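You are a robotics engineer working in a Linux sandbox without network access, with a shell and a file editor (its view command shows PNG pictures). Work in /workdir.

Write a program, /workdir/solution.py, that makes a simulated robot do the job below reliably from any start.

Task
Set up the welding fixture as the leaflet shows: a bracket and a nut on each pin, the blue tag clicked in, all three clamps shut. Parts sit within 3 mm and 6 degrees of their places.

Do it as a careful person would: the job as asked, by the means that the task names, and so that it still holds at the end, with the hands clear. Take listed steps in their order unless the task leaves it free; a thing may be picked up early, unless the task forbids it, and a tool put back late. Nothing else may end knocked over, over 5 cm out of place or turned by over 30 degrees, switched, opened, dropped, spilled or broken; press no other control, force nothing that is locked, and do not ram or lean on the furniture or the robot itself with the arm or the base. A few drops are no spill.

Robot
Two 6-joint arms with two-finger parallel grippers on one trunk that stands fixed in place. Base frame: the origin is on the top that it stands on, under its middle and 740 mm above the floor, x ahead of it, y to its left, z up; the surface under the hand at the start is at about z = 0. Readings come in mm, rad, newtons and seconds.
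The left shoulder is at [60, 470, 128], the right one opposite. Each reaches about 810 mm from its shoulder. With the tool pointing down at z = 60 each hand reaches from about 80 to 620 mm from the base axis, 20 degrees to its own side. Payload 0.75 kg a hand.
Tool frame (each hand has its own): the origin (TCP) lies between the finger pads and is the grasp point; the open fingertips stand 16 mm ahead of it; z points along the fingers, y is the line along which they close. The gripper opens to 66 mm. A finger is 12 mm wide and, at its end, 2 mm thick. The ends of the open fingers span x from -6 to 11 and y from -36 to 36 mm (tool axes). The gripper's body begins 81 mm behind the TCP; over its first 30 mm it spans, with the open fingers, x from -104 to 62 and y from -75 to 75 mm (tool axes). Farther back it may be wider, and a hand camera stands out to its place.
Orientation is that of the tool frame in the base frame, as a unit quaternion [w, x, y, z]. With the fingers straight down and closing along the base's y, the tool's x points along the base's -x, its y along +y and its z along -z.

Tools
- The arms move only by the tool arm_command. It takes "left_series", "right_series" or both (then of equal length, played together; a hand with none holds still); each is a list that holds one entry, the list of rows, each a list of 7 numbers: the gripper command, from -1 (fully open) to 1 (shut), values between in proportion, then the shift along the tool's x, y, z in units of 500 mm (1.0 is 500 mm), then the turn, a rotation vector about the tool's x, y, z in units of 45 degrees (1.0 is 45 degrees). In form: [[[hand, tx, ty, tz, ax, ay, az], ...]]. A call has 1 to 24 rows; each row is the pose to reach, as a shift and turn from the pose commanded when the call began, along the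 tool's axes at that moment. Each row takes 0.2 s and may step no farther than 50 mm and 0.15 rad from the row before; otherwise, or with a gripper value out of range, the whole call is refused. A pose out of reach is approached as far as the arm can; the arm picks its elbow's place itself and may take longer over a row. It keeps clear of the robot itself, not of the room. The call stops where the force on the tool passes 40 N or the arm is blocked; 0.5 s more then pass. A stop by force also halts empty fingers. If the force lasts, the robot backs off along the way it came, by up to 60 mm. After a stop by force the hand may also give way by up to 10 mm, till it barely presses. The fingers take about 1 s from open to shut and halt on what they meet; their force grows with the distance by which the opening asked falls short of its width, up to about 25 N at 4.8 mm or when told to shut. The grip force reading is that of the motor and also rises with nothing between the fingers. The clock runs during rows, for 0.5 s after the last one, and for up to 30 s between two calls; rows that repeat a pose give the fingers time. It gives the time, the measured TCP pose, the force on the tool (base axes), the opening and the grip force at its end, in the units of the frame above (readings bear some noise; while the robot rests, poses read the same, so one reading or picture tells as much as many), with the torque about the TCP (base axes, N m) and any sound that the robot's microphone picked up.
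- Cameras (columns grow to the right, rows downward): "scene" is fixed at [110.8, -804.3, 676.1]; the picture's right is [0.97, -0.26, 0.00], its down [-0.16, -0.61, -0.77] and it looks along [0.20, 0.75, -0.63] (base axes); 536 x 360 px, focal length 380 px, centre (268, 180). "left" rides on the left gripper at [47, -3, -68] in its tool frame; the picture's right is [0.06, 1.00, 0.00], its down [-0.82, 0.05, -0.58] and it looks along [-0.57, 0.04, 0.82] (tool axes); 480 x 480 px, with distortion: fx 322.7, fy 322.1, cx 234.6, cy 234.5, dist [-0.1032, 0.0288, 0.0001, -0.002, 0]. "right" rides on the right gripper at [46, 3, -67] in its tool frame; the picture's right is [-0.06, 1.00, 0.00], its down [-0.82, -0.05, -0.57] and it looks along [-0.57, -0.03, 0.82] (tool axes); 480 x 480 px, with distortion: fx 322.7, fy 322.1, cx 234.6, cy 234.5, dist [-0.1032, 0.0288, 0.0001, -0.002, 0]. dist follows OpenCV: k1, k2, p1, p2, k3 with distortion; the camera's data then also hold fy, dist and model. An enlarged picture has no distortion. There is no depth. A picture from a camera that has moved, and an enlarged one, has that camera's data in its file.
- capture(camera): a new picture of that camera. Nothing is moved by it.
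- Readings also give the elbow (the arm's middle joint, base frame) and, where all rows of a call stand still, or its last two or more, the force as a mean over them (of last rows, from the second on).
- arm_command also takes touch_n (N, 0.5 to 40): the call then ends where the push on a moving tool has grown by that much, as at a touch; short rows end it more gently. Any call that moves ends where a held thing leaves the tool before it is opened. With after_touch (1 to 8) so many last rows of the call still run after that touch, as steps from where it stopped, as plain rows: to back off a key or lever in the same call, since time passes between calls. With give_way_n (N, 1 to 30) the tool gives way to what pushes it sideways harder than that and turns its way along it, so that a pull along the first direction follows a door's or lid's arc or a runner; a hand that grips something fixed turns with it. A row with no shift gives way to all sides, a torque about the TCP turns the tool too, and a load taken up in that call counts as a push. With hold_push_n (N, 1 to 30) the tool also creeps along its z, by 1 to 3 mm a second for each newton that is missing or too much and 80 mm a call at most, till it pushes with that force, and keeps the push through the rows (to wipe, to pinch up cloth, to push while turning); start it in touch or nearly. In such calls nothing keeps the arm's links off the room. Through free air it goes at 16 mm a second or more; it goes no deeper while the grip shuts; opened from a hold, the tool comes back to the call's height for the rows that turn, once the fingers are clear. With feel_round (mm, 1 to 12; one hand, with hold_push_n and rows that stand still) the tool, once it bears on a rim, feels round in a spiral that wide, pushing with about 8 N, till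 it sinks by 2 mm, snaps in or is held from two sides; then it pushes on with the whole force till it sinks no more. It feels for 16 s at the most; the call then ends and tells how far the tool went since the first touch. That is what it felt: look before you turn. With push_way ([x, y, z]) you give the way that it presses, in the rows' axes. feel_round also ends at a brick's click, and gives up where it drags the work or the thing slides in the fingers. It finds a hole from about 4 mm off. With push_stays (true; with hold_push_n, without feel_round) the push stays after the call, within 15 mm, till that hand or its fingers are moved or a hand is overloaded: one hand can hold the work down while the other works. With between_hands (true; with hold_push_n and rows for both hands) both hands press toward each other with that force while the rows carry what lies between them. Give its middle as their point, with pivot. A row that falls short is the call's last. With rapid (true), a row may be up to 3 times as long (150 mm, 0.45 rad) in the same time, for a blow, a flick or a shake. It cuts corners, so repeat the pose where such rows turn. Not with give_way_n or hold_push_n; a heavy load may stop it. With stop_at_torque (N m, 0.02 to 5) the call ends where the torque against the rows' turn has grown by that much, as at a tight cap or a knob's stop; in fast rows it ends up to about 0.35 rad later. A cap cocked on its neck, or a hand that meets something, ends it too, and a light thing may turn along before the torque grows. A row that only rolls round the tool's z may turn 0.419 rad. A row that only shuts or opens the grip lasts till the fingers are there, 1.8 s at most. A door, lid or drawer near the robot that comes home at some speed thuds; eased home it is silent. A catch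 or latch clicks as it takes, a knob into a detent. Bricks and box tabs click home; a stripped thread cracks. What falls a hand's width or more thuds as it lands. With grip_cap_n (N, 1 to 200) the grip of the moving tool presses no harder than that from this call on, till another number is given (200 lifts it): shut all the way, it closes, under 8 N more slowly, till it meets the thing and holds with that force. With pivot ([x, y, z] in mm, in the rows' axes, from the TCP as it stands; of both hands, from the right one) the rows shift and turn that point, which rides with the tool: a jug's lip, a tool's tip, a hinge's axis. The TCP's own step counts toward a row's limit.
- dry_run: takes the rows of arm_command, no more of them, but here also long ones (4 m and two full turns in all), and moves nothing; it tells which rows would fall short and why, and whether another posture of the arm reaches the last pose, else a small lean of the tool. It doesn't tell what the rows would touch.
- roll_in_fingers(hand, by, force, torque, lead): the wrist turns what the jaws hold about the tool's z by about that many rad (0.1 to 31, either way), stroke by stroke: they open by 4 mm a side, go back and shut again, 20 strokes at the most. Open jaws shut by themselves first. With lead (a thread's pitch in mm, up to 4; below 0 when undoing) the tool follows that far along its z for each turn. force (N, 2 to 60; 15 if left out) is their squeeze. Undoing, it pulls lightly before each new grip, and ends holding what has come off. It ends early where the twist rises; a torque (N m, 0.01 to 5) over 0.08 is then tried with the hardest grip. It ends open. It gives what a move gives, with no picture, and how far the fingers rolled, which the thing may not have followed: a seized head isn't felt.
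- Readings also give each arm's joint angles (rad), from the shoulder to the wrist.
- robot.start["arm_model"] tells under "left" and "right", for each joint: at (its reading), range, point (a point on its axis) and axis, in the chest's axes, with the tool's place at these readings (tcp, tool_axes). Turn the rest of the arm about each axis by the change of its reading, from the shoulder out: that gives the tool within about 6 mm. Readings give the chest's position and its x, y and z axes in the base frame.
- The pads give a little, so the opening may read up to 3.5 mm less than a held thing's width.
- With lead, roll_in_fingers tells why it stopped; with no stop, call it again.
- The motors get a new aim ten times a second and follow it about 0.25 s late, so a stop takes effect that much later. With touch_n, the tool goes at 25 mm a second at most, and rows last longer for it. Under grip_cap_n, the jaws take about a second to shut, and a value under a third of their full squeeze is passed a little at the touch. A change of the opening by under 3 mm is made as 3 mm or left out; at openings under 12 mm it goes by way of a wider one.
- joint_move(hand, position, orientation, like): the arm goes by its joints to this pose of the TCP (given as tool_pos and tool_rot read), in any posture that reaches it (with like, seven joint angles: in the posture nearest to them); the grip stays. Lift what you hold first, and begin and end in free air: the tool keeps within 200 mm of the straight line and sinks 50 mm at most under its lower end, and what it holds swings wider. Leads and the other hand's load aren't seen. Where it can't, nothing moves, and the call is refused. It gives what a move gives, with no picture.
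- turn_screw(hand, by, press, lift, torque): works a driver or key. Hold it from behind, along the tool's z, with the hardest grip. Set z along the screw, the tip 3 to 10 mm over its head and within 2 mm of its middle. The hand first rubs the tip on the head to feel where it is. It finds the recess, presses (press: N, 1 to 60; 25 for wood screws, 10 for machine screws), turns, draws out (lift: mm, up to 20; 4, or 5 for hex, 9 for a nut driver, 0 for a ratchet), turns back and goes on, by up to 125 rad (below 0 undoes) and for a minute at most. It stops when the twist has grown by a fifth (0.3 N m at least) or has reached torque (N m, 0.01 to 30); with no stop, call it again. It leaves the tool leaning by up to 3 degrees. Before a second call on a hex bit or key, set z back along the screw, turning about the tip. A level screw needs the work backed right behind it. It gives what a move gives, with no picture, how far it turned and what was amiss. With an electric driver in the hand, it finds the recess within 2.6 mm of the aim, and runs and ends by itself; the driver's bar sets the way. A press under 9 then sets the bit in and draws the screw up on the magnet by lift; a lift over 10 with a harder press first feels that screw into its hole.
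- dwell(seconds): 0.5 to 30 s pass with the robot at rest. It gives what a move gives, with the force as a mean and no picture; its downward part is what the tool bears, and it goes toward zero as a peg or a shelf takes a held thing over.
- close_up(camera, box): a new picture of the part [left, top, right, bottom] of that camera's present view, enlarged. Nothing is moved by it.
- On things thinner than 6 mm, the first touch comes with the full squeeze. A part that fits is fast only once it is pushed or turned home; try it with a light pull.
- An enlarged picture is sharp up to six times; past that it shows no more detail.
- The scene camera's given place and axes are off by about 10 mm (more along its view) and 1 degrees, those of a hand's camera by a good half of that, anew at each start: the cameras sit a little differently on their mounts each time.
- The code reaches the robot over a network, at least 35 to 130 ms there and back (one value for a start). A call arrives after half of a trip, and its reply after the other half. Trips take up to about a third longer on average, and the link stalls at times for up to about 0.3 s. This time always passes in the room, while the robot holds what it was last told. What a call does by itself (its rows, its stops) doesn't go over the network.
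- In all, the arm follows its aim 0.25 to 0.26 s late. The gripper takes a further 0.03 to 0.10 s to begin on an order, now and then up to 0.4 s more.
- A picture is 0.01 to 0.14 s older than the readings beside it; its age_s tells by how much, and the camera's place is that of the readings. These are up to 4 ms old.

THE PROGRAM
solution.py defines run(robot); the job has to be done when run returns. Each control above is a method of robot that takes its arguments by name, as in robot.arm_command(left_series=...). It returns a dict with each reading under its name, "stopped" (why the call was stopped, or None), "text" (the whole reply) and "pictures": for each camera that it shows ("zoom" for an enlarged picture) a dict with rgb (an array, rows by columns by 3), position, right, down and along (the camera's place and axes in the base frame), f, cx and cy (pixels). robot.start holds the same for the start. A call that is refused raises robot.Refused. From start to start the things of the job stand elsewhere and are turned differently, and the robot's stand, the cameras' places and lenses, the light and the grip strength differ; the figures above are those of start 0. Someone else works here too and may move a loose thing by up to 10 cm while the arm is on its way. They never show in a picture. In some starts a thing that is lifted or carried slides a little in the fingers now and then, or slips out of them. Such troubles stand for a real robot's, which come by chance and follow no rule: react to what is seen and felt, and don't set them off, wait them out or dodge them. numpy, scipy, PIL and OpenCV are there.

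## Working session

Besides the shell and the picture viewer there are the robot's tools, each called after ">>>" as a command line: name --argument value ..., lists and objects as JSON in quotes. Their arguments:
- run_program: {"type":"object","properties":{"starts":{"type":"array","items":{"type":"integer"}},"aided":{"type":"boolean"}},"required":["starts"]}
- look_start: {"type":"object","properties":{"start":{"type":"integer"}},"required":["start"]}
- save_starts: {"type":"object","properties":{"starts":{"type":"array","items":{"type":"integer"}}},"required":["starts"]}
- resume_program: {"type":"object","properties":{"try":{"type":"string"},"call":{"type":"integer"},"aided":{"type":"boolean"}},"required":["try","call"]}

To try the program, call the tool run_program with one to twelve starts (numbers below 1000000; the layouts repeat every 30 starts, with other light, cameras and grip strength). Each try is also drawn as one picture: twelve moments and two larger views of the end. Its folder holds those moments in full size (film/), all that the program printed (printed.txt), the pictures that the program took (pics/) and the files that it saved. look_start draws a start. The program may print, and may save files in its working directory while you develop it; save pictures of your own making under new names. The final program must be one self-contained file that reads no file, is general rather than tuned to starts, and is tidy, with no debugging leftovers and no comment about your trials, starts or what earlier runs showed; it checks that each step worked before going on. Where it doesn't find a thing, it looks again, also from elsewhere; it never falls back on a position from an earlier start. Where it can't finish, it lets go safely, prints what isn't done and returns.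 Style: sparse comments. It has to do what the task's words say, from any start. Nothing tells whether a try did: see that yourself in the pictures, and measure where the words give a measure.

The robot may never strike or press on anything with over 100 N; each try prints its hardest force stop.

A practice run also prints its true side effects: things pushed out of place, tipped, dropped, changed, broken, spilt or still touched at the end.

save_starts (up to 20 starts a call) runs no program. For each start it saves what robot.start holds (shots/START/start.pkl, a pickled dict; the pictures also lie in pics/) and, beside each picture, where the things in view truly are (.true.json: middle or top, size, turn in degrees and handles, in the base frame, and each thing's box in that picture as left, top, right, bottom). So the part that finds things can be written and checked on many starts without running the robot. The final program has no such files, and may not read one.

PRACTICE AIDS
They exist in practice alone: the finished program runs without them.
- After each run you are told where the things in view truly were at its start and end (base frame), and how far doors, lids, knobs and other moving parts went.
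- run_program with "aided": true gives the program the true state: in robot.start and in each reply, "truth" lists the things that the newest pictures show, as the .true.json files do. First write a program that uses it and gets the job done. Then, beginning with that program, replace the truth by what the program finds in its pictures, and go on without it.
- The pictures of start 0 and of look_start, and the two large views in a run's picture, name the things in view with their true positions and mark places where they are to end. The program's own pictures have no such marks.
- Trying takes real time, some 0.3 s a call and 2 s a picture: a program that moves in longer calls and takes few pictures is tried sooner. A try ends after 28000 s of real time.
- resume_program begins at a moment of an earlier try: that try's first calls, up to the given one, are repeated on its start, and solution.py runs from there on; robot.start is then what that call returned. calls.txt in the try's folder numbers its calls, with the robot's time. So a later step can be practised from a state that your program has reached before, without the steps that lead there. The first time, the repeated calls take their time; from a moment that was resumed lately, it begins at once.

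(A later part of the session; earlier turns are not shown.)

>>> run_program --starts '[47,54,55,56,58,77,61,63,65,69,83,87]'

```text
start 47: the program ran to its end; ended at 1269 s after 790 calls; force stops 1, the hardest at 40 N; side effects: none; picture: runs/048_start47/film.png
truly, at the start (base frame, mm): copper electrode middle [360.0, -466.0, 15.0], turned 110.0 degrees; black locating pin middle [148.0, -214.0, 31.0], turned -86.0 degrees; white rest block middle [487.0, -266.0, 21.0], turned 75.0 degrees; bracket blank middle [251.0, 345.0, 17.0], turned -90.0 degrees; weld nut middle [146.0, -178.0, 24.0], turned -86.0 degrees; copper electrode middle [445.0, -363.0, 15.0], turned 122.0 degrees; black locating pin middle [208.0, -210.0, 31.0], turned -86.0 degrees; white rest block middle [390.0, -239.0, 21.0], turned 59.0 degrees; bracket blank middle [77.0, 193.0, 17.0], turned -79.0 degrees; weld nut middle [206.0, -174.0, 24.0], turned -86.0 degrees; copper electrode middle [223.0, -424.0, 15.0], turned 58.0 degrees; black locating pin middle [268.0, -206.0, 31.0], turned -86.0 degrees; white rest block middle [270.0, -302.0, 21.0], turned 15.0 degrees; bracket blank middle [360.0, 390.0, 17.0], turned 110.0 degrees; weld nut middle [266.0, -170.0, 24.0], turned -86.0 degrees; blue data tag middle [279.0, -388.0, 13.0], turned 27.0 degrees
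truly, at the end (base frame, mm): copper electrode middle [295.0, -50.0, 23.0], turned 170.0 degrees; black locating pin middle [295.0, -50.0, 35.0], turned -105.0 degrees; white rest block middle [370.0, 51.0, 29.0], turned -90.0 degrees; bracket blank middle [311.0, 51.0, 55.0], turned 180.0 degrees; weld nut middle [295.0, -50.0, 45.0], turned -90.0 degrees; white rest block middle [371.0, 150.0, 29.0], turned 90.0 degrees; bracket blank middle [309.0, -50.0, 55.0], turned 179.0 degrees; black locating pin middle [295.0, 151.0, 35.0], turned -30.0 degrees; white rest block middle [370.0, -50.0, 29.0], turned -90.0 degrees; bracket blank middle [310.0, 150.0, 55.0], turned 179.0 degrees; weld nut middle [295.0, 150.0, 45.0], turned -90.0 degrees; blue data tag middle [233.0, 0.0, 21.0], turned 86.0 degrees; middle red clamp middle [414.0, 50.0, 93.0], turned to -0.0 degrees (shut 0.0, open 90.0); left red clamp middle [414.0, 150.0, 93.0], turned to -0.0 degrees (shut 0.0, open 90.0); right red clamp middle [414.0, -50.0, 93.0], turned to -0.0 degrees (shut 0.0, open 90.0); leaflet middle [583.0, 140.0, 133.0], turned -77.0 degrees
truly, parts that move: middle red clamp turns from 0 (shut) to 90 (open) degrees: -0 at the start, -0 to -0 on the way, -0 at the end; left red clamp turns from 0 (shut) to 90 (open) degrees: -0 at the start, -0 to -0 on the way, -0 at the end; right red clamp turns from 0 (shut) to 90 (open) degrees: -0 at the start, -0 to -0 on the way, -0 at the end
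249 trouble: stopped in row 6 (right hand): the held thing left the tool; the commanded pose is now the measured one
500 trouble: the block is not where it was
790 The fixture is set up.

start 54: the program ran to its end; ended at 1205 s after 676 calls; force stops 0; side effects: none; picture: runs/048_start54/film.png
truly, at the start (base frame, mm): copper electrode middle [397.0, -200.0, 15.0], turned 53.0 degrees; black locating pin middle [190.0, -184.0, 31.0], turned -91.0 degrees; white rest block middle [35.0, -255.0, 21.0], turned -67.0 degrees; bracket blank middle [79.0, 263.0, 17.0], turned -73.0 degrees; weld nut middle [191.0, -148.0, 24.0], turned -91.0 degrees; copper electrode middle [475.0, -283.0, 15.0], turned 56.0 degrees; black locating pin middle [250.0, -185.0, 31.0], turned -91.0 degrees; white rest block middle [436.0, -119.0, 21.0], turned -87.0 degrees; bracket blank middle [303.0, 322.0, 17.0], turned -106.0 degrees; weld nut middle [251.0, -149.0, 24.0], turned -91.0 degrees; copper electrode middle [324.0, -245.0, 15.0], turned 67.0 degrees; black locating pin middle [310.0, -186.0, 31.0], turned -91.0 degrees; white rest block middle [393.0, -348.0, 21.0], turned 21.0 degrees; bracket blank middle [553.0, 347.0, 17.0], turned -38.0 degrees; weld nut middle [310.0, -150.0, 24.0], turned -91.0 degrees; blue data tag middle [291.0, -352.0, 13.0], turned -143.0 degrees
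truly, at the end (base frame, mm): black locating pin middle [245.0, 149.0, 35.0], turned -122.0 degrees; white rest block middle [320.0, 51.0, 29.0], turned 90.0 degrees; bracket blank middle [259.0, -51.0, 55.0], turned 179.0 degrees; weld nut middle [244.0, 148.0, 45.0], turned -151.0 degrees; black locating pin middle [245.0, 51.0, 35.0], turned 179.0 degrees; white rest block middle [320.0, 151.0, 29.0], turned -90.0 degrees; bracket blank middle [260.0, 51.0, 55.0], turned 180.0 degrees; weld nut middle [245.0, 52.0, 45.0], turned -90.0 degrees; black locating pin middle [245.0, -50.0, 35.0], turned -75.0 degrees; white rest block middle [320.0, -50.0, 29.0], turned -90.0 degrees; bracket blank middle [259.0, 150.0, 55.0], turned -180.0 degrees; weld nut middle [245.0, -49.0, 45.0], turned -30.0 degrees; blue data tag middle [183.0, 0.0, 21.0], turned -98.0 degrees; middle red clamp middle [364.0, 50.0, 93.0], turned to -0.0 degrees (shut 0.0, open 90.0); left red clamp middle [364.0, 150.0, 93.0], turned to -0.0 degrees (shut 0.0, open 90.0); right red clamp middle [364.0, -50.0, 93.0], turned to -0.0 degrees (shut 0.0, open 90.0)
truly, parts that move: middle red clamp turns from 0 (shut) to 90 (open) degrees: -0 at the start, -0 to -0 on the way, -0 at the end; left red clamp turns from 0 (shut) to 90 (open) degrees: -0 at the start, -0 to -0 on the way, -0 at the end; right red clamp turns from 0 (shut) to 90 (open) degrees: -0 at the start, -0 to -0 on the way, -0 at the end
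676 The fixture is set up.

start 55: the program ran to its end; ended at 1251 s after 920 calls; force stops 0; side effects: none; picture: runs/048_start55/film.png
truly, at the start (base frame, mm): copper electrode middle [568.0, -353.0, 15.0], turned 52.0 degrees; black locating pin middle [272.0, -246.0, 31.0], turned -92.0 degrees; white rest block middle [239.0, -478.0, 21.0], turned 92.0 degrees; bracket blank middle [165.0, 329.0, 17.0], turned 0.0 degrees; weld nut middle [273.0, -210.0, 24.0], turned -92.0 degrees; copper electrode middle [488.0, -209.0, 15.0], turned -111.0 degrees; black locating pin middle [332.0, -248.0, 31.0], turned -92.0 degrees; white rest block middle [179.0, -381.0, 21.0], turned 102.0 degrees; bracket blank middle [386.0, 312.0, 17.0], turned -85.0 degrees; weld nut middle [333.0, -212.0, 24.0], turned -92.0 degrees; copper electrode middle [448.0, -326.0, 15.0], turned 154.0 degrees; black locating pin middle [392.0, -250.0, 31.0], turned -92.0 degrees; white rest block middle [325.0, -488.0, 21.0], turned 45.0 degrees; bracket blank middle [529.0, 320.0, 17.0], turned 52.0 degrees; weld nut middle [393.0, -214.0, 24.0], turned -92.0 degrees; blue data tag middle [178.0, -299.0, 13.0], turned 24.0 degrees
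truly, at the end (base frame, mm): black locating pin middle [295.0, 100.0, 35.0], turned -77.0 degrees; white rest block middle [370.0, 1.0, 29.0], turned 90.0 degrees; bracket blank middle [309.0, 1.0, 55.0], turned 179.0 degrees; weld nut middle [295.0, 100.0, 45.0], turned 150.0 degrees; black locating pin middle [295.0, 1.0, 35.0], turned -75.0 degrees; white rest block middle [370.0, 100.0, 29.0], turned -90.0 degrees; bracket blank middle [310.0, -99.0, 55.0], turned 178.0 degrees; weld nut middle [295.0, 2.0, 45.0], turned -90.0 degrees; black locating pin middle [295.0, -99.0, 35.0], turned -60.0 degrees; white rest block middle [370.0, -100.0, 29.0], turned -90.0 degrees; bracket blank middle [310.0, 99.0, 55.0], turned -179.0 degrees; weld nut middle [295.0, -98.0, 45.0], turned -90.0 degrees; blue data tag middle [233.0, -50.0, 21.0], turned 39.0 degrees; middle red clamp middle [414.0, 0.0, 93.0], turned to -0.0 degrees (shut 0.0, open 90.0); left red clamp middle [414.0, 100.0, 93.0], turned to -0.0 degrees (shut 0.0, open 90.0); right red clamp middle [414.0, -100.0, 93.0], turned to -0.0 degrees (shut 0.0, open 90.0)
truly, parts that move: right red clamp turns from 0 (shut) to 90 (open) degrees: 90 at the start, -0 to 90 on the way, -0 at the end; middle red clamp turns from 0 (shut) to 90 (open) degrees: 90 at the start, -0 to 90 on the way, -0 at the end; left red clamp turns from 0 (shut) to 90 (open) degrees: 90 at the start, -0 to 90 on the way, -0 at the end
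920 The fixture is set up.

start 56: the program ran to its end; ended at 1309 s after 937 calls; force stops 0; side effects: none; picture: runs/048_start56/film.png
truly, at the start (base frame, mm): copper electrode middle [225.0, -311.0, 15.0], turned -14.0 degrees; black locating pin middle [160.0, -240.0, 31.0], turned -70.0 degrees; white rest block middle [283.0, -327.0, 21.0], turned -69.0 degrees; bracket blank middle [152.0, 291.0, 17.0], turned -46.0 degrees; copper electrode middle [219.0, -385.0, 15.0], turned 31.0 degrees; black locating pin middle [217.0, -219.0, 31.0], turned -70.0 degrees; white rest block middle [495.0, -189.0, 21.0], turned 65.0 degrees; bracket blank middle [361.0, 371.0, 17.0], turned -95.0 degrees; copper electrode middle [153.0, -342.0, 15.0], turned 11.0 degrees; black locating pin middle [273.0, -198.0, 31.0], turned -70.0 degrees; white rest block middle [442.0, -274.0, 21.0], turned -169.0 degrees; bracket blank middle [491.0, 217.0, 17.0], turned -97.0 degrees; weld nut middle [261.0, -165.0, 24.0], turned -70.0 degrees; blue data tag middle [405.0, -188.0, 13.0], turned 1.0 degrees; middle red clamp middle [454.0, 50.0, 79.0], turned to 90.0 degrees (shut 0.0, open 90.0); right red clamp middle [454.0, -50.0, 79.0], turned to 90.0 degrees (shut 0.0, open 90.0)
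truly, at the end (base frame, mm): black locating pin middle [295.0, -50.0, 35.0], turned -77.0 degrees; white rest block middle [371.0, -49.0, 29.0], turned 90.0 degrees; bracket blank middle [308.0, 50.0, 55.0], turned 180.0 degrees; weld nut middle [295.0, -50.0, 45.0], turned -90.0 degrees; black locating pin middle [295.0, 50.0, 35.0], turned -67.0 degrees; white rest block middle [370.0, 150.0, 29.0], turned 90.0 degrees; bracket blank middle [310.0, 150.0, 55.0], turned -180.0 degrees; weld nut middle [295.0, 51.0, 45.0], turned 151.0 degrees; black locating pin middle [295.0, 150.0, 35.0], turned -180.0 degrees; white rest block middle [370.0, 50.0, 29.0], turned 90.0 degrees; bracket blank middle [309.0, -49.0, 55.0], turned 180.0 degrees; weld nut middle [295.0, 149.0, 45.0], turned -90.0 degrees; blue data tag middle [233.0, 0.0, 21.0], turned 31.0 degrees; middle red clamp middle [414.0, 50.0, 93.0], turned to -0.0 degrees (shut 0.0, open 90.0); left red clamp middle [414.0, 150.0, 93.0], turned to 0.0 degrees (shut 0.0, open 90.0); right red clamp middle [414.0, -50.0, 93.0], turned to -0.0 degrees (shut 0.0, open 90.0)
truly, parts that move: middle red clamp turns from 0 (shut) to 90 (open) degrees: 90 at the start, -0 to 90 on the way, -0 at the end; right red clamp turns from 0 (shut) to 90 (open) degrees: 90 at the start, -0 to 90 on the way, -0 at the end; left red clamp turns from 0 (shut) to 90 (open) degrees: 90 at the start, -0 to 90 on the way, 0 at the end
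937 The fixture is set up.

start 58: the program ran to its end; ended at 1192 s after 807 calls; force stops 1, the hardest at 40 N; side effects: none; picture: runs/048_start58/film.png
truly, at the start (base frame, mm): copper electrode middle [499.0, -195.0, 15.0], turned -14.0 degrees; black locating pin middle [179.0, -145.0, 31.0], turned -88.0 degrees; white rest block middle [369.0, -272.0, 21.0], turned 96.0 degrees; bracket blank middle [319.0, 373.0, 17.0], turned -123.0 degrees; weld nut middle [178.0, -109.0, 24.0], turned -88.0 degrees; copper electrode middle [99.0, 11.0, 15.0], turned -70.0 degrees; black locating pin middle [239.0, -143.0, 31.0], turned -88.0 degrees; white rest block middle [441.0, -120.0, 21.0], turned 12.0 degrees; bracket blank middle [90.0, 262.0, 17.0], turned 86.0 degrees; weld nut middle [237.0, -107.0, 24.0], turned -88.0 degrees; copper electrode middle [369.0, -141.0, 15.0], turned -88.0 degrees; black locating pin middle [298.0, -142.0, 31.0], turned -88.0 degrees; white rest block middle [164.0, -344.0, 21.0], turned -67.0 degrees; bracket blank middle [592.0, 351.0, 17.0], turned 12.0 degrees; weld nut middle [297.0, -106.0, 24.0], turned -88.0 degrees; blue data tag middle [435.0, -220.0, 13.0], turned -51.0 degrees
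truly, at the end (base frame, mm): black locating pin middle [296.0, 0.0, 35.0], turned -106.0 degrees; white rest block middle [370.0, 101.0, 29.0], turned -90.0 degrees; bracket blank middle [310.0, 200.0, 55.0], turned 180.0 degrees; weld nut middle [296.0, 0.0, 45.0], turned -90.0 degrees; black locating pin middle [295.0, 101.0, 35.0], turned -94.0 degrees; white rest block middle [371.0, 200.0, 29.0], turned 90.0 degrees; bracket blank middle [310.0, 1.0, 55.0], turned 179.0 degrees; weld nut middle [294.0, 101.0, 45.0], turned -150.0 degrees; black locating pin middle [295.0, 199.0, 35.0], turned -30.0 degrees; white rest block middle [370.0, 1.0, 29.0], turned 90.0 degrees; bracket blank middle [309.0, 102.0, 55.0], turned 179.0 degrees; weld nut middle [294.0, 198.0, 45.0], turned -150.0 degrees; blue data tag middle [233.0, 50.0, 21.0], turned -6.0 degrees; middle red clamp middle [414.0, 100.0, 93.0], turned to -0.0 degrees (shut 0.0, open 90.0); left red clamp middle [414.0, 200.0, 93.0], turned to -0.0 degrees (shut 0.0, open 90.0); right red clamp middle [414.0, 0.0, 93.0], turned to 0.0 degrees (shut 0.0, open 90.0)
truly, parts that move: left red clamp turns from 0 (shut) to 90 (open) degrees: 90 at the start, -0 to 90 on the way, -0 at the end; middle red clamp turns from 0 (shut) to 90 (open) degrees: 90 at the start, -0 to 90 on the way, -0 at the end; right red clamp turns from 0 (shut) to 90 (open) degrees: 90 at the start, 0 to 90 on the way, 0 at the end
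536 trouble: stopped in row 1 (left hand): the held thing left the tool; the commanded pose is now the measured one
807 The fixture is set up.

start 77: the program ran to its end; ended at 1215 s after 768 calls; force stops 1, the hardest at 40 N; side effects: none; picture: runs/048_start77/film.png
truly, at the start (base frame, mm): copper electrode middle [360.0, -465.0, 15.0], turned 110.0 degrees; black locating pin middle [149.0, -214.0, 31.0], turned -86.0 degrees; white rest block middle [488.0, -266.0, 21.0], turned 75.0 degrees; bracket blank middle [251.0, 346.0, 17.0], turned -90.0 degrees; weld nut middle [146.0, -178.0, 24.0], turned -86.0 degrees; copper electrode middle [445.0, -363.0, 15.0], turned 122.0 degrees; black locating pin middle [208.0, -210.0, 31.0], turned -86.0 degrees; white rest block middle [390.0, -238.0, 21.0], turned 59.0 degrees; bracket blank middle [77.0, 193.0, 17.0], turned -79.0 degrees; weld nut middle [206.0, -174.0, 24.0], turned -86.0 degrees; copper electrode middle [223.0, -424.0, 15.0], turned 58.0 degrees; black locating pin middle [268.0, -206.0, 31.0], turned -86.0 degrees; white rest block middle [270.0, -302.0, 21.0], turned 15.0 degrees; bracket blank middle [359.0, 390.0, 17.0], turned 110.0 degrees; weld nut middle [266.0, -170.0, 24.0], turned -86.0 degrees; blue data tag middle [279.0, -388.0, 13.0], turned 27.0 degrees
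truly, at the end (base frame, mm): black locating pin middle [295.0, -49.0, 35.0], turned -106.0 degrees; white rest block middle [370.0, 51.0, 29.0], turned -90.0 degrees; bracket blank middle [310.0, 52.0, 55.0], turned 180.0 degrees; weld nut middle [296.0, -48.0, 45.0], turned -90.0 degrees; black locating pin middle [295.0, 51.0, 35.0], turned -90.0 degrees; white rest block middle [370.0, 150.0, 29.0], turned 90.0 degrees; bracket blank middle [310.0, -49.0, 55.0], turned 179.0 degrees; weld nut middle [296.0, 52.0, 45.0], turned -30.0 degrees; black locating pin middle [295.0, 151.0, 35.0], turned -29.0 degrees; white rest block middle [370.0, -49.0, 29.0], turned -90.0 degrees; bracket blank middle [309.0, 152.0, 55.0], turned -180.0 degrees; weld nut middle [294.0, 150.0, 45.0], turned -90.0 degrees; blue data tag middle [233.0, 0.0, 21.0], turned 87.0 degrees; middle red clamp middle [414.0, 50.0, 93.0], turned to -0.0 degrees (shut 0.0, open 90.0); left red clamp middle [414.0, 150.0, 93.0], turned to -0.0 degrees (shut 0.0, open 90.0); right red clamp middle [414.0, -50.0, 93.0], turned to -0.0 degrees (shut 0.0, open 90.0)
truly, parts that move: middle red clamp turns from 0 (shut) to 90 (open) degrees: -0 at the start, -0 to -0 on the way, -0 at the end; left red clamp turns from 0 (shut) to 90 (open) degrees: -0 at the start, -0 to -0 on the way, -0 at the end; right red clamp turns from 0 (shut) to 90 (open) degrees: -0 at the start, -0 to -0 on the way, -0 at the end
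427 trouble: the block has slid too far in the fingers
768 The fixture is set up.

start 61: the program ran to its end; ended at 1191 s after 789 calls; force stops 0; side effects: none; picture: runs/048_start61/film.png
truly, at the start (base frame, mm): copper electrode middle [376.0, -459.0, 15.0], turned 162.0 degrees; black locating pin middle [324.0, -368.0, 31.0], turned -106.0 degrees; white rest block middle [507.0, -566.0, 21.0], turned 132.0 degrees; bracket blank middle [242.0, 133.0, 17.0], turned -8.0 degrees; weld nut middle [334.0, -333.0, 24.0], turned -106.0 degrees; copper electrode middle [121.0, -268.0, 15.0], turned -176.0 degrees; black locating pin middle [382.0, -385.0, 31.0], turned -106.0 degrees; white rest block middle [118.0, -331.0, 21.0], turned 146.0 degrees; bracket blank middle [224.0, 264.0, 17.0], turned 152.0 degrees; weld nut middle [392.0, -350.0, 24.0], turned -106.0 degrees; copper electrode middle [219.0, -482.0, 15.0], turned 7.0 degrees; black locating pin middle [439.0, -401.0, 31.0], turned -106.0 degrees; white rest block middle [523.0, -446.0, 21.0], turned 86.0 degrees; bracket blank middle [433.0, 204.0, 17.0], turned 70.0 degrees; weld nut middle [449.0, -367.0, 24.0], turned -106.0 degrees; blue data tag middle [524.0, -309.0, 13.0], turned -138.0 degrees
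truly, at the end (base frame, mm): black locating pin middle [295.0, 0.0, 35.0], turned -75.0 degrees; white rest block middle [370.0, -200.0, 29.0], turned -90.0 degrees; bracket blank middle [311.0, -199.0, 55.0], turned 180.0 degrees; weld nut middle [296.0, 1.0, 45.0], turned -90.0 degrees; copper electrode middle [295.0, 0.0, 23.0], turned 166.0 degrees; black locating pin middle [296.0, -99.0, 35.0], turned -59.0 degrees; white rest block middle [370.0, 0.0, 29.0], turned -90.0 degrees; bracket blank middle [310.0, 0.0, 55.0], turned 180.0 degrees; weld nut middle [296.0, -99.0, 45.0], turned -90.0 degrees; black locating pin middle [296.0, -199.0, 35.0], turned -74.0 degrees; white rest block middle [371.0, -99.0, 29.0], turned -90.0 degrees; bracket blank middle [311.0, -98.0, 55.0], turned 180.0 degrees; weld nut middle [296.0, -200.0, 45.0], turned -90.0 degrees; blue data tag middle [233.0, -150.0, 21.0], turned -92.0 degrees; middle red clamp middle [414.0, -100.0, 93.0], turned to 0.0 degrees (shut 0.0, open 90.0); left red clamp middle [414.0, 0.0, 93.0], turned to -0.0 degrees (shut 0.0, open 90.0)
truly, parts that move: middle red clamp turns from 0 (shut) to 90 (open) degrees: 90 at the start, -0 to 90 on the way, 0 at the end; right red clamp turns from 0 (shut) to 90 (open) degrees: 90 at the start, -0 to 90 on the way, 0 at the end; left red clamp turns from 0 (shut) to 90 (open) degrees: 90 at the start, -0 to 90 on the way, -0 at the end
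579 trouble: stopped in row 6 (right hand): the held thing left the tool; the commanded pose is now the measured one
789 The fixture is set up.

start 63: the program ran to its end; ended at 2036 s after 1123 calls; force stops 0; side effects: none; picture: runs/048_start63/film.png
truly, at the start (base frame, mm): copper electrode middle [293.0, -446.0, 15.0], turned -43.0 degrees; black locating pin middle [236.0, -151.0, 31.0], turned -95.0 degrees; white rest block middle [255.0, -299.0, 21.0], turned -41.0 degrees; bracket blank middle [131.0, 185.0, 17.0], turned -86.0 degrees; weld nut middle [239.0, -115.0, 24.0], turned -95.0 degrees; copper electrode middle [77.0, -199.0, 15.0], turned -126.0 degrees; black locating pin middle [296.0, -156.0, 31.0], turned -95.0 degrees; white rest block middle [512.0, -191.0, 21.0], turned 151.0 degrees; bracket blank middle [280.0, 382.0, 17.0], turned -78.0 degrees; weld nut middle [299.0, -120.0, 24.0], turned -95.0 degrees; copper electrode middle [146.0, -167.0, 15.0], turned -171.0 degrees; black locating pin middle [356.0, -161.0, 31.0], turned -95.0 degrees; white rest block middle [189.0, -289.0, 21.0], turned 89.0 degrees; bracket blank middle [410.0, 427.0, 17.0], turned 69.0 degrees; weld nut middle [359.0, -125.0, 24.0], turned -95.0 degrees; blue data tag middle [169.0, 17.0, 13.0], turned 168.0 degrees
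truly, at the end (base frame, mm): copper electrode middle [294.0, -3.0, 26.0], turned 39.0 degrees; black locating pin middle [236.0, -151.0, 31.0], turned -95.0 degrees; white rest block middle [255.0, -299.0, 21.0], turned -41.0 degrees; bracket blank middle [131.0, 185.0, 17.0], turned -86.0 degrees; copper electrode middle [77.0, -199.0, 15.0], turned -126.0 degrees; black locating pin middle [296.0, -156.0, 31.0], turned -95.0 degrees; white rest block middle [512.0, -191.0, 21.0], turned 151.0 degrees; bracket blank middle [280.0, 382.0, 17.0], turned -78.0 degrees; copper electrode middle [146.0, -167.0, 15.0], turned -171.0 degrees; black locating pin middle [356.0, -161.0, 31.0], turned -95.0 degrees; white rest block middle [189.0, -289.0, 21.0], turned 89.0 degrees; bracket blank middle [410.0, 427.0, 17.0], turned 69.0 degrees; blue data tag middle [233.0, 50.0, 21.0], turned 169.0 degrees; left red clamp middle [454.0, 200.0, 79.0], turned to 90.0 degrees (shut 0.0, open 90.0); pin and nut holder middle [298.0, -138.0, 13.0], turned -95.0 degrees; middle red clamp middle [454.0, 100.0, 79.0], turned to 90.0 degrees (shut 0.0, open 90.0)
truly, parts that move: right red clamp turns from 0 (shut) to 90 (open) degrees: 90 at the start, 90 to 90 on the way, 90 at the end; middle red clamp turns from 0 (shut) to 90 (open) degrees: 90 at the start, 90 to 90 on the way, 90 at the end; left red clamp turns from 0 (shut) to 90 (open) degrees: 90 at the start, 90 to 90 on the way, 90 at the end
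188 trouble: the electrode is not where it was
260 trouble: the electrode is not where it was
373 trouble: not found: electrode
489 trouble: not found: electrode
620 trouble: not found: electrode
746 trouble: not found: electrode
872 trouble: not found: electrode
999 trouble: not found: electrode
1121 trouble: not found: electrode
1121 Giving up: not found: electrode
1123 Not done: 3 x electrode into its place, 3 x pin into its place, 3 x block into its place, 3 x bracket into its place, 3 x nut into its place, 3 x clamp shut

start 65: the program ran to its end; ended at 1180 s after 742 calls; force stops 4, the hardest at 40 N; side effects: none; picture: runs/048_start65/film.png
truly, at the start (base frame, mm): copper electrode middle [386.0, -501.0, 15.0], turned 102.0 degrees; black locating pin middle [288.0, -268.0, 31.0], turned -102.0 degrees; white rest block middle [271.0, -512.0, 21.0], turned 20.0 degrees; bracket blank middle [102.0, 247.0, 17.0], turned -72.0 degrees; copper electrode middle [144.0, -44.0, 15.0], turned -9.0 degrees; black locating pin middle [346.0, -280.0, 31.0], turned -102.0 degrees; white rest block middle [105.0, -332.0, 21.0], turned 81.0 degrees; bracket blank middle [273.0, 303.0, 17.0], turned 64.0 degrees; copper electrode middle [196.0, -200.0, 15.0], turned 66.0 degrees; black locating pin middle [405.0, -292.0, 31.0], turned -102.0 degrees; white rest block middle [173.0, -283.0, 21.0], turned -111.0 degrees; bracket blank middle [525.0, 294.0, 17.0], turned -3.0 degrees; weld nut middle [413.0, -257.0, 24.0], turned -102.0 degrees; blue data tag middle [250.0, -356.0, 13.0], turned 110.0 degrees; pin and nut holder middle [350.0, -262.0, 13.0], turned -102.0 degrees; right red clamp middle [454.0, -100.0, 79.0], turned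 to 90.0 degrees (shut 0.0, open 90.0)
truly, at the end (base frame, mm): black locating pin middle [296.0, 100.0, 35.0], turned -75.0 degrees; white rest block middle [370.0, -100.0, 29.0], turned -90.0 degrees; bracket blank middle [309.0, -100.0, 55.0], turned 178.0 degrees; weld nut middle [295.0, 101.0, 45.0], turned -90.0 degrees; black locating pin middle [295.0, 0.0, 35.0], turned -60.0 degrees; white rest block middle [370.0, 0.0, 29.0], turned -90.0 degrees; bracket blank middle [310.0, 100.0, 55.0], turned 180.0 degrees; weld nut middle [294.0, 1.0, 45.0], turned -90.0 degrees; black locating pin middle [295.0, -99.0, 35.0], turned -75.0 degrees; white rest block middle [370.0, 100.0, 29.0], turned 90.0 degrees; bracket blank middle [309.0, 0.0, 55.0], turned 179.0 degrees; weld nut middle [295.0, -99.0, 45.0], turned -90.0 degrees; blue data tag middle [233.0, -50.0, 21.0], turned 155.0 degrees; middle red clamp middle [414.0, 0.0, 93.0], turned to -0.0 degrees (shut 0.0, open 90.0); left red clamp middle [414.0, 100.0, 93.0], turned to -0.0 degrees (shut 0.0, open 90.0); right red clamp middle [414.0, -100.0, 93.0], turned to -0.0 degrees (shut 0.0, open 90.0)
truly, parts that move: right red clamp turns from 0 (shut) to 90 (open) degrees: 90 at the start, -0 to 90 on the way, -0 at the end; middle red clamp turns from 0 (shut) to 90 (open) degrees: 90 at the start, -0 to 90 on the way, -0 at the end; left red clamp turns from 0 (shut) to 90 (open) degrees: 90 at the start, -0 to 90 on the way, -0 at the end
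742 The fixture is set up.

start 69: the program ran to its end; ended at 1169 s after 647 calls; force stops 0; side effects: none; picture: runs/048_start69/film.png
truly, at the start (base frame, mm): copper electrode middle [126.0, 28.0, 15.0], turned 87.0 degrees; black locating pin middle [287.0, -145.0, 31.0], turned -91.0 degrees; white rest block middle [71.0, -122.0, 21.0], turned 52.0 degrees; bracket blank middle [57.0, 264.0, 17.0], turned -110.0 degrees; weld nut middle [288.0, -109.0, 24.0], turned -91.0 degrees; copper electrode middle [403.0, -214.0, 15.0], turned -153.0 degrees; black locating pin middle [347.0, -146.0, 31.0], turned -91.0 degrees; white rest block middle [490.0, -263.0, 21.0], turned -16.0 degrees; bracket blank middle [316.0, 402.0, 17.0], turned -73.0 degrees; weld nut middle [348.0, -110.0, 24.0], turned -91.0 degrees; copper electrode middle [237.0, -352.0, 15.0], turned -84.0 degrees; black locating pin middle [407.0, -147.0, 31.0], turned -91.0 degrees; white rest block middle [313.0, -279.0, 21.0], turned 76.0 degrees; bracket blank middle [554.0, 337.0, 17.0], turned -15.0 degrees; weld nut middle [408.0, -111.0, 24.0], turned -91.0 degrees; blue data tag middle [415.0, -336.0, 13.0], turned -21.0 degrees
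truly, at the end (base frame, mm): black locating pin middle [296.0, 200.0, 35.0], turned -30.0 degrees; white rest block middle [370.0, 200.0, 29.0], turned -90.0 degrees; bracket blank middle [309.0, -1.0, 55.0], turned 180.0 degrees; weld nut middle [296.0, 200.0, 45.0], turned -150.0 degrees; black locating pin middle [295.0, 101.0, 35.0], turned -74.0 degrees; white rest block middle [370.0, 101.0, 29.0], turned -90.0 degrees; bracket blank middle [310.0, 200.0, 55.0], turned 180.0 degrees; weld nut middle [296.0, 101.0, 45.0], turned -31.0 degrees; black locating pin middle [295.0, -1.0, 35.0], turned -79.0 degrees; white rest block middle [370.0, 0.0, 29.0], turned -90.0 degrees; bracket blank middle [310.0, 102.0, 55.0], turned 179.0 degrees; weld nut middle [295.0, -1.0, 45.0], turned -90.0 degrees; blue data tag middle [233.0, 50.0, 21.0], turned 40.0 degrees; middle red clamp middle [414.0, 100.0, 93.0], turned to -0.0 degrees (shut 0.0, open 90.0); left red clamp middle [414.0, 200.0, 93.0], turned to -0.0 degrees (shut 0.0, open 90.0); right red clamp middle [414.0, 0.0, 93.0], turned to -0.0 degrees (shut 0.0, open 90.0)
truly, parts that move: left red clamp turns from 0 (shut) to 90 (open) degrees: 90 at the start, -0 to 90 on the way, -0 at the end; middle red clamp turns from 0 (shut) to 90 (open) degrees: 90 at the start, -0 to 90 on the way, -0 at the end; right red clamp turns from 0 (shut) to 90 (open) degrees: 90 at the start, -0 to 90 on the way, -0 at the end
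647 The fixture is set up.

start 83: the program ran to its end; ended at 1313 s after 1170 calls; force stops 0; side effects: none; picture: runs/048_start83/film.png
truly, at the start (base frame, mm): copper electrode middle [172.0, -385.0, 15.0], turned -90.0 degrees; white rest block middle [42.0, -326.0, 21.0], turned -139.0 degrees; bracket blank middle [194.0, 298.0, 17.0], turned 115.0 degrees; copper electrode middle [370.0, -88.0, 15.0], turned 102.0 degrees; white rest block middle [230.0, -526.0, 21.0], turned 85.0 degrees; bracket blank middle [0.0, 186.0, 17.0], turned -139.0 degrees; white rest block middle [276.0, -338.0, 21.0], turned 10.0 degrees; bracket blank middle [439.0, 355.0, 17.0], turned 44.0 degrees; blue data tag middle [377.0, -359.0, 13.0], turned 71.0 degrees; pin and nut holder middle [296.0, -241.0, 13.0], turned -80.0 degrees; right red clamp middle [354.0, -100.0, 79.0], turned to 90.0 degrees (shut 0.0, open 90.0); left red clamp middle [354.0, 100.0, 79.0], turned to 90.0 degrees (shut 0.0, open 90.0); leaflet middle [525.0, -86.0, 133.0], turned -87.0 degrees
truly, at the end (base frame, mm): black locating pin middle [196.0, -99.0, 35.0], turned -60.0 degrees; white rest block middle [270.0, 100.0, 29.0], turned 90.0 degrees; bracket blank middle [209.0, 0.0, 55.0], turned -180.0 degrees; weld nut middle [196.0, -99.0, 45.0], turned -90.0 degrees; black locating pin middle [195.0, 0.0, 35.0], turned -45.0 degrees; white rest block middle [270.0, -100.0, 29.0], turned -90.0 degrees; bracket blank middle [211.0, -99.0, 55.0], turned 180.0 degrees; weld nut middle [195.0, 0.0, 45.0], turned -90.0 degrees; white rest block middle [270.0, 0.0, 29.0], turned -90.0 degrees; bracket blank middle [209.0, 100.0, 55.0], turned 180.0 degrees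; weld nut middle [194.0, 101.0, 45.0], turned -150.0 degrees; blue data tag middle [133.0, -50.0, 21.0], turned 131.0 degrees; middle red clamp middle [314.0, 0.0, 93.0], turned to -0.0 degrees (shut 0.0, open 90.0); left red clamp middle [314.0, 100.0, 93.0], turned to -0.0 degrees (shut 0.0, open 90.0); right red clamp middle [314.0, -100.0, 93.0], turned to -0.0 degrees (shut 0.0, open 90.0); leaflet middle [526.0, -86.0, 133.0], turned -87.0 degrees
truly, parts that move: right red clamp turns from 0 (shut) to 90 (open) degrees: 90 at the start, -0 to 90 on the way, -0 at the end; left red clamp turns from 0 (shut) to 90 (open) degrees: 90 at the start, -0 to 90 on the way, -0 at the end; middle red clamp turns from 0 (shut) to 90 (open) degrees: 90 at the start, -0 to 90 on the way, -0 at the end
258 trouble: a pose is out of reach
327 trouble: the electrode lies another way
391 trouble: the electrode lies another way
1170 The fixture is set up.

start 87: the program ran to its end; ended at 1433 s after 952 calls; force stops 0; side effects: none; picture: runs/048_start87/film.png
truly, at the start (base frame, mm): copper electrode middle [497.0, -169.0, 15.0], turned -23.0 degrees; black locating pin middle [210.0, -275.0, 31.0], turned -106.0 degrees; white rest block middle [450.0, -333.0, 21.0], turned -4.0 degrees; bracket blank middle [107.0, 247.0, 17.0], turned 123.0 degrees; copper electrode middle [126.0, -161.0, 15.0], turned 119.0 degrees; black locating pin middle [268.0, -291.0, 31.0], turned -106.0 degrees; white rest block middle [219.0, -522.0, 21.0], turned -106.0 degrees; bracket blank middle [332.0, 325.0, 17.0], turned -65.0 degrees; weld nut middle [278.0, -257.0, 24.0], turned -106.0 degrees; copper electrode middle [59.0, -260.0, 15.0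], turned -59.0 degrees; black locating pin middle [326.0, -308.0, 31.0], turned -106.0 degrees; white rest block middle [403.0, -467.0, 21.0], turned 47.0 degrees; bracket blank middle [510.0, 292.0, 17.0], turned 166.0 degrees; weld nut middle [335.0, -273.0, 24.0], turned -106.0 degrees; blue data tag middle [504.0, 84.0, 13.0], turned -132.0 degrees; middle red clamp middle [454.0, 0.0, 79.0], turned to 90.0 degrees (shut 0.0, open 90.0)
truly, at the end (base frame, mm): white rest block middle [370.0, 101.0, 29.0], turned -90.0 degrees; bracket blank middle [311.0, -99.0, 55.0], turned 179.0 degrees; black locating pin middle [295.0, 1.0, 35.0], turned -93.0 degrees; white rest block middle [371.0, -99.0, 29.0], turned -90.0 degrees; bracket blank middle [309.0, 101.0, 55.0], turned 179.0 degrees; weld nut middle [294.0, 0.0, 45.0], turned -90.0 degrees; black locating pin middle [296.0, -99.0, 35.0], turned -76.0 degrees; white rest block middle [370.0, 0.0, 29.0], turned -90.0 degrees; bracket blank middle [309.0, 1.0, 55.0], turned -180.0 degrees; weld nut middle [297.0, -98.0, 45.0], turned -90.0 degrees; blue data tag middle [233.0, -50.0, 21.0], turned 158.0 degrees; left red clamp middle [414.0, 100.0, 93.0], turned to -0.0 degrees (shut 0.0, open 90.0); middle red clamp middle [414.0, 0.0, 93.0], turned to 0.0 degrees (shut 0.0, open 90.0); right red clamp middle [414.0, -100.0, 93.0], turned to -0.0 degrees (shut 0.0, open 90.0); leaflet middle [644.0, 11.0, 133.0], turned -91.0 degrees; pin and nut holder middle [272.0, -274.0, 13.0], turned -106.0 degrees
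truly, parts that move: middle red clamp turns from 0 (shut) to 90 (open) degrees: 90 at the start, -0 to 90 on the way, 0 at the end; right red clamp turns from 0 (shut) to 90 (open) degrees: 90 at the start, -0 to 90 on the way, -0 at the end; left red clamp turns from 0 (shut) to 90 (open) degrees: 90 at the start, -0 to 90 on the way, -0 at the end
134 trouble: the tag is not where it was
160 trouble: stopped in row 6 (left hand): the held thing left the tool; the commanded pose is now the measured one
503 trouble: the block is not where it was
952 The fixture is set up.
```

```bash
cd /workdir; ls runs | tail -30; wc -l src/*; cat runs/048_start63/printed.txt | head -60
```

```text
046_start27
046_start3
046_start4
046_start5
046_start7
046_start9
047_start30
047_start36
047_start38
047_start41
047_start42
047_start43
047_start44
047_start46
047_start47
047_start48
047_start51
047_start52
048_start47
048_start54
048_start55
048_start56
048_start58
048_start61
048_start63
048_start65
048_start69
048_start77
048_start83
048_start87
   131 src/a_geometry.py
   294 src/b_shapes.py
   315 src/c_vision.py
   209 src/d_arm.py
   200 src/e_cell.py
   148 src/f_search.py
   127 src/g_plan.py
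   552 src/h_job.py
  1976 total
188 trouble: the electrode is not where it was
260 trouble: the electrode is not where it was
373 trouble: not found: electrode
489 trouble: not found: electrode
620 trouble: not found: electrode
746 trouble: not found: electrode
872 trouble: not found: electrode
999 trouble: not found: electrode
1121 trouble: not found: electrode
1121 Giving up: not found: electrode
1123 Not done: 3 x electrode into its place, 3 x pin into its place, 3 x block into its place, 3 x bracket into its place, 3 x nut into its place, 3 x clamp shut
```

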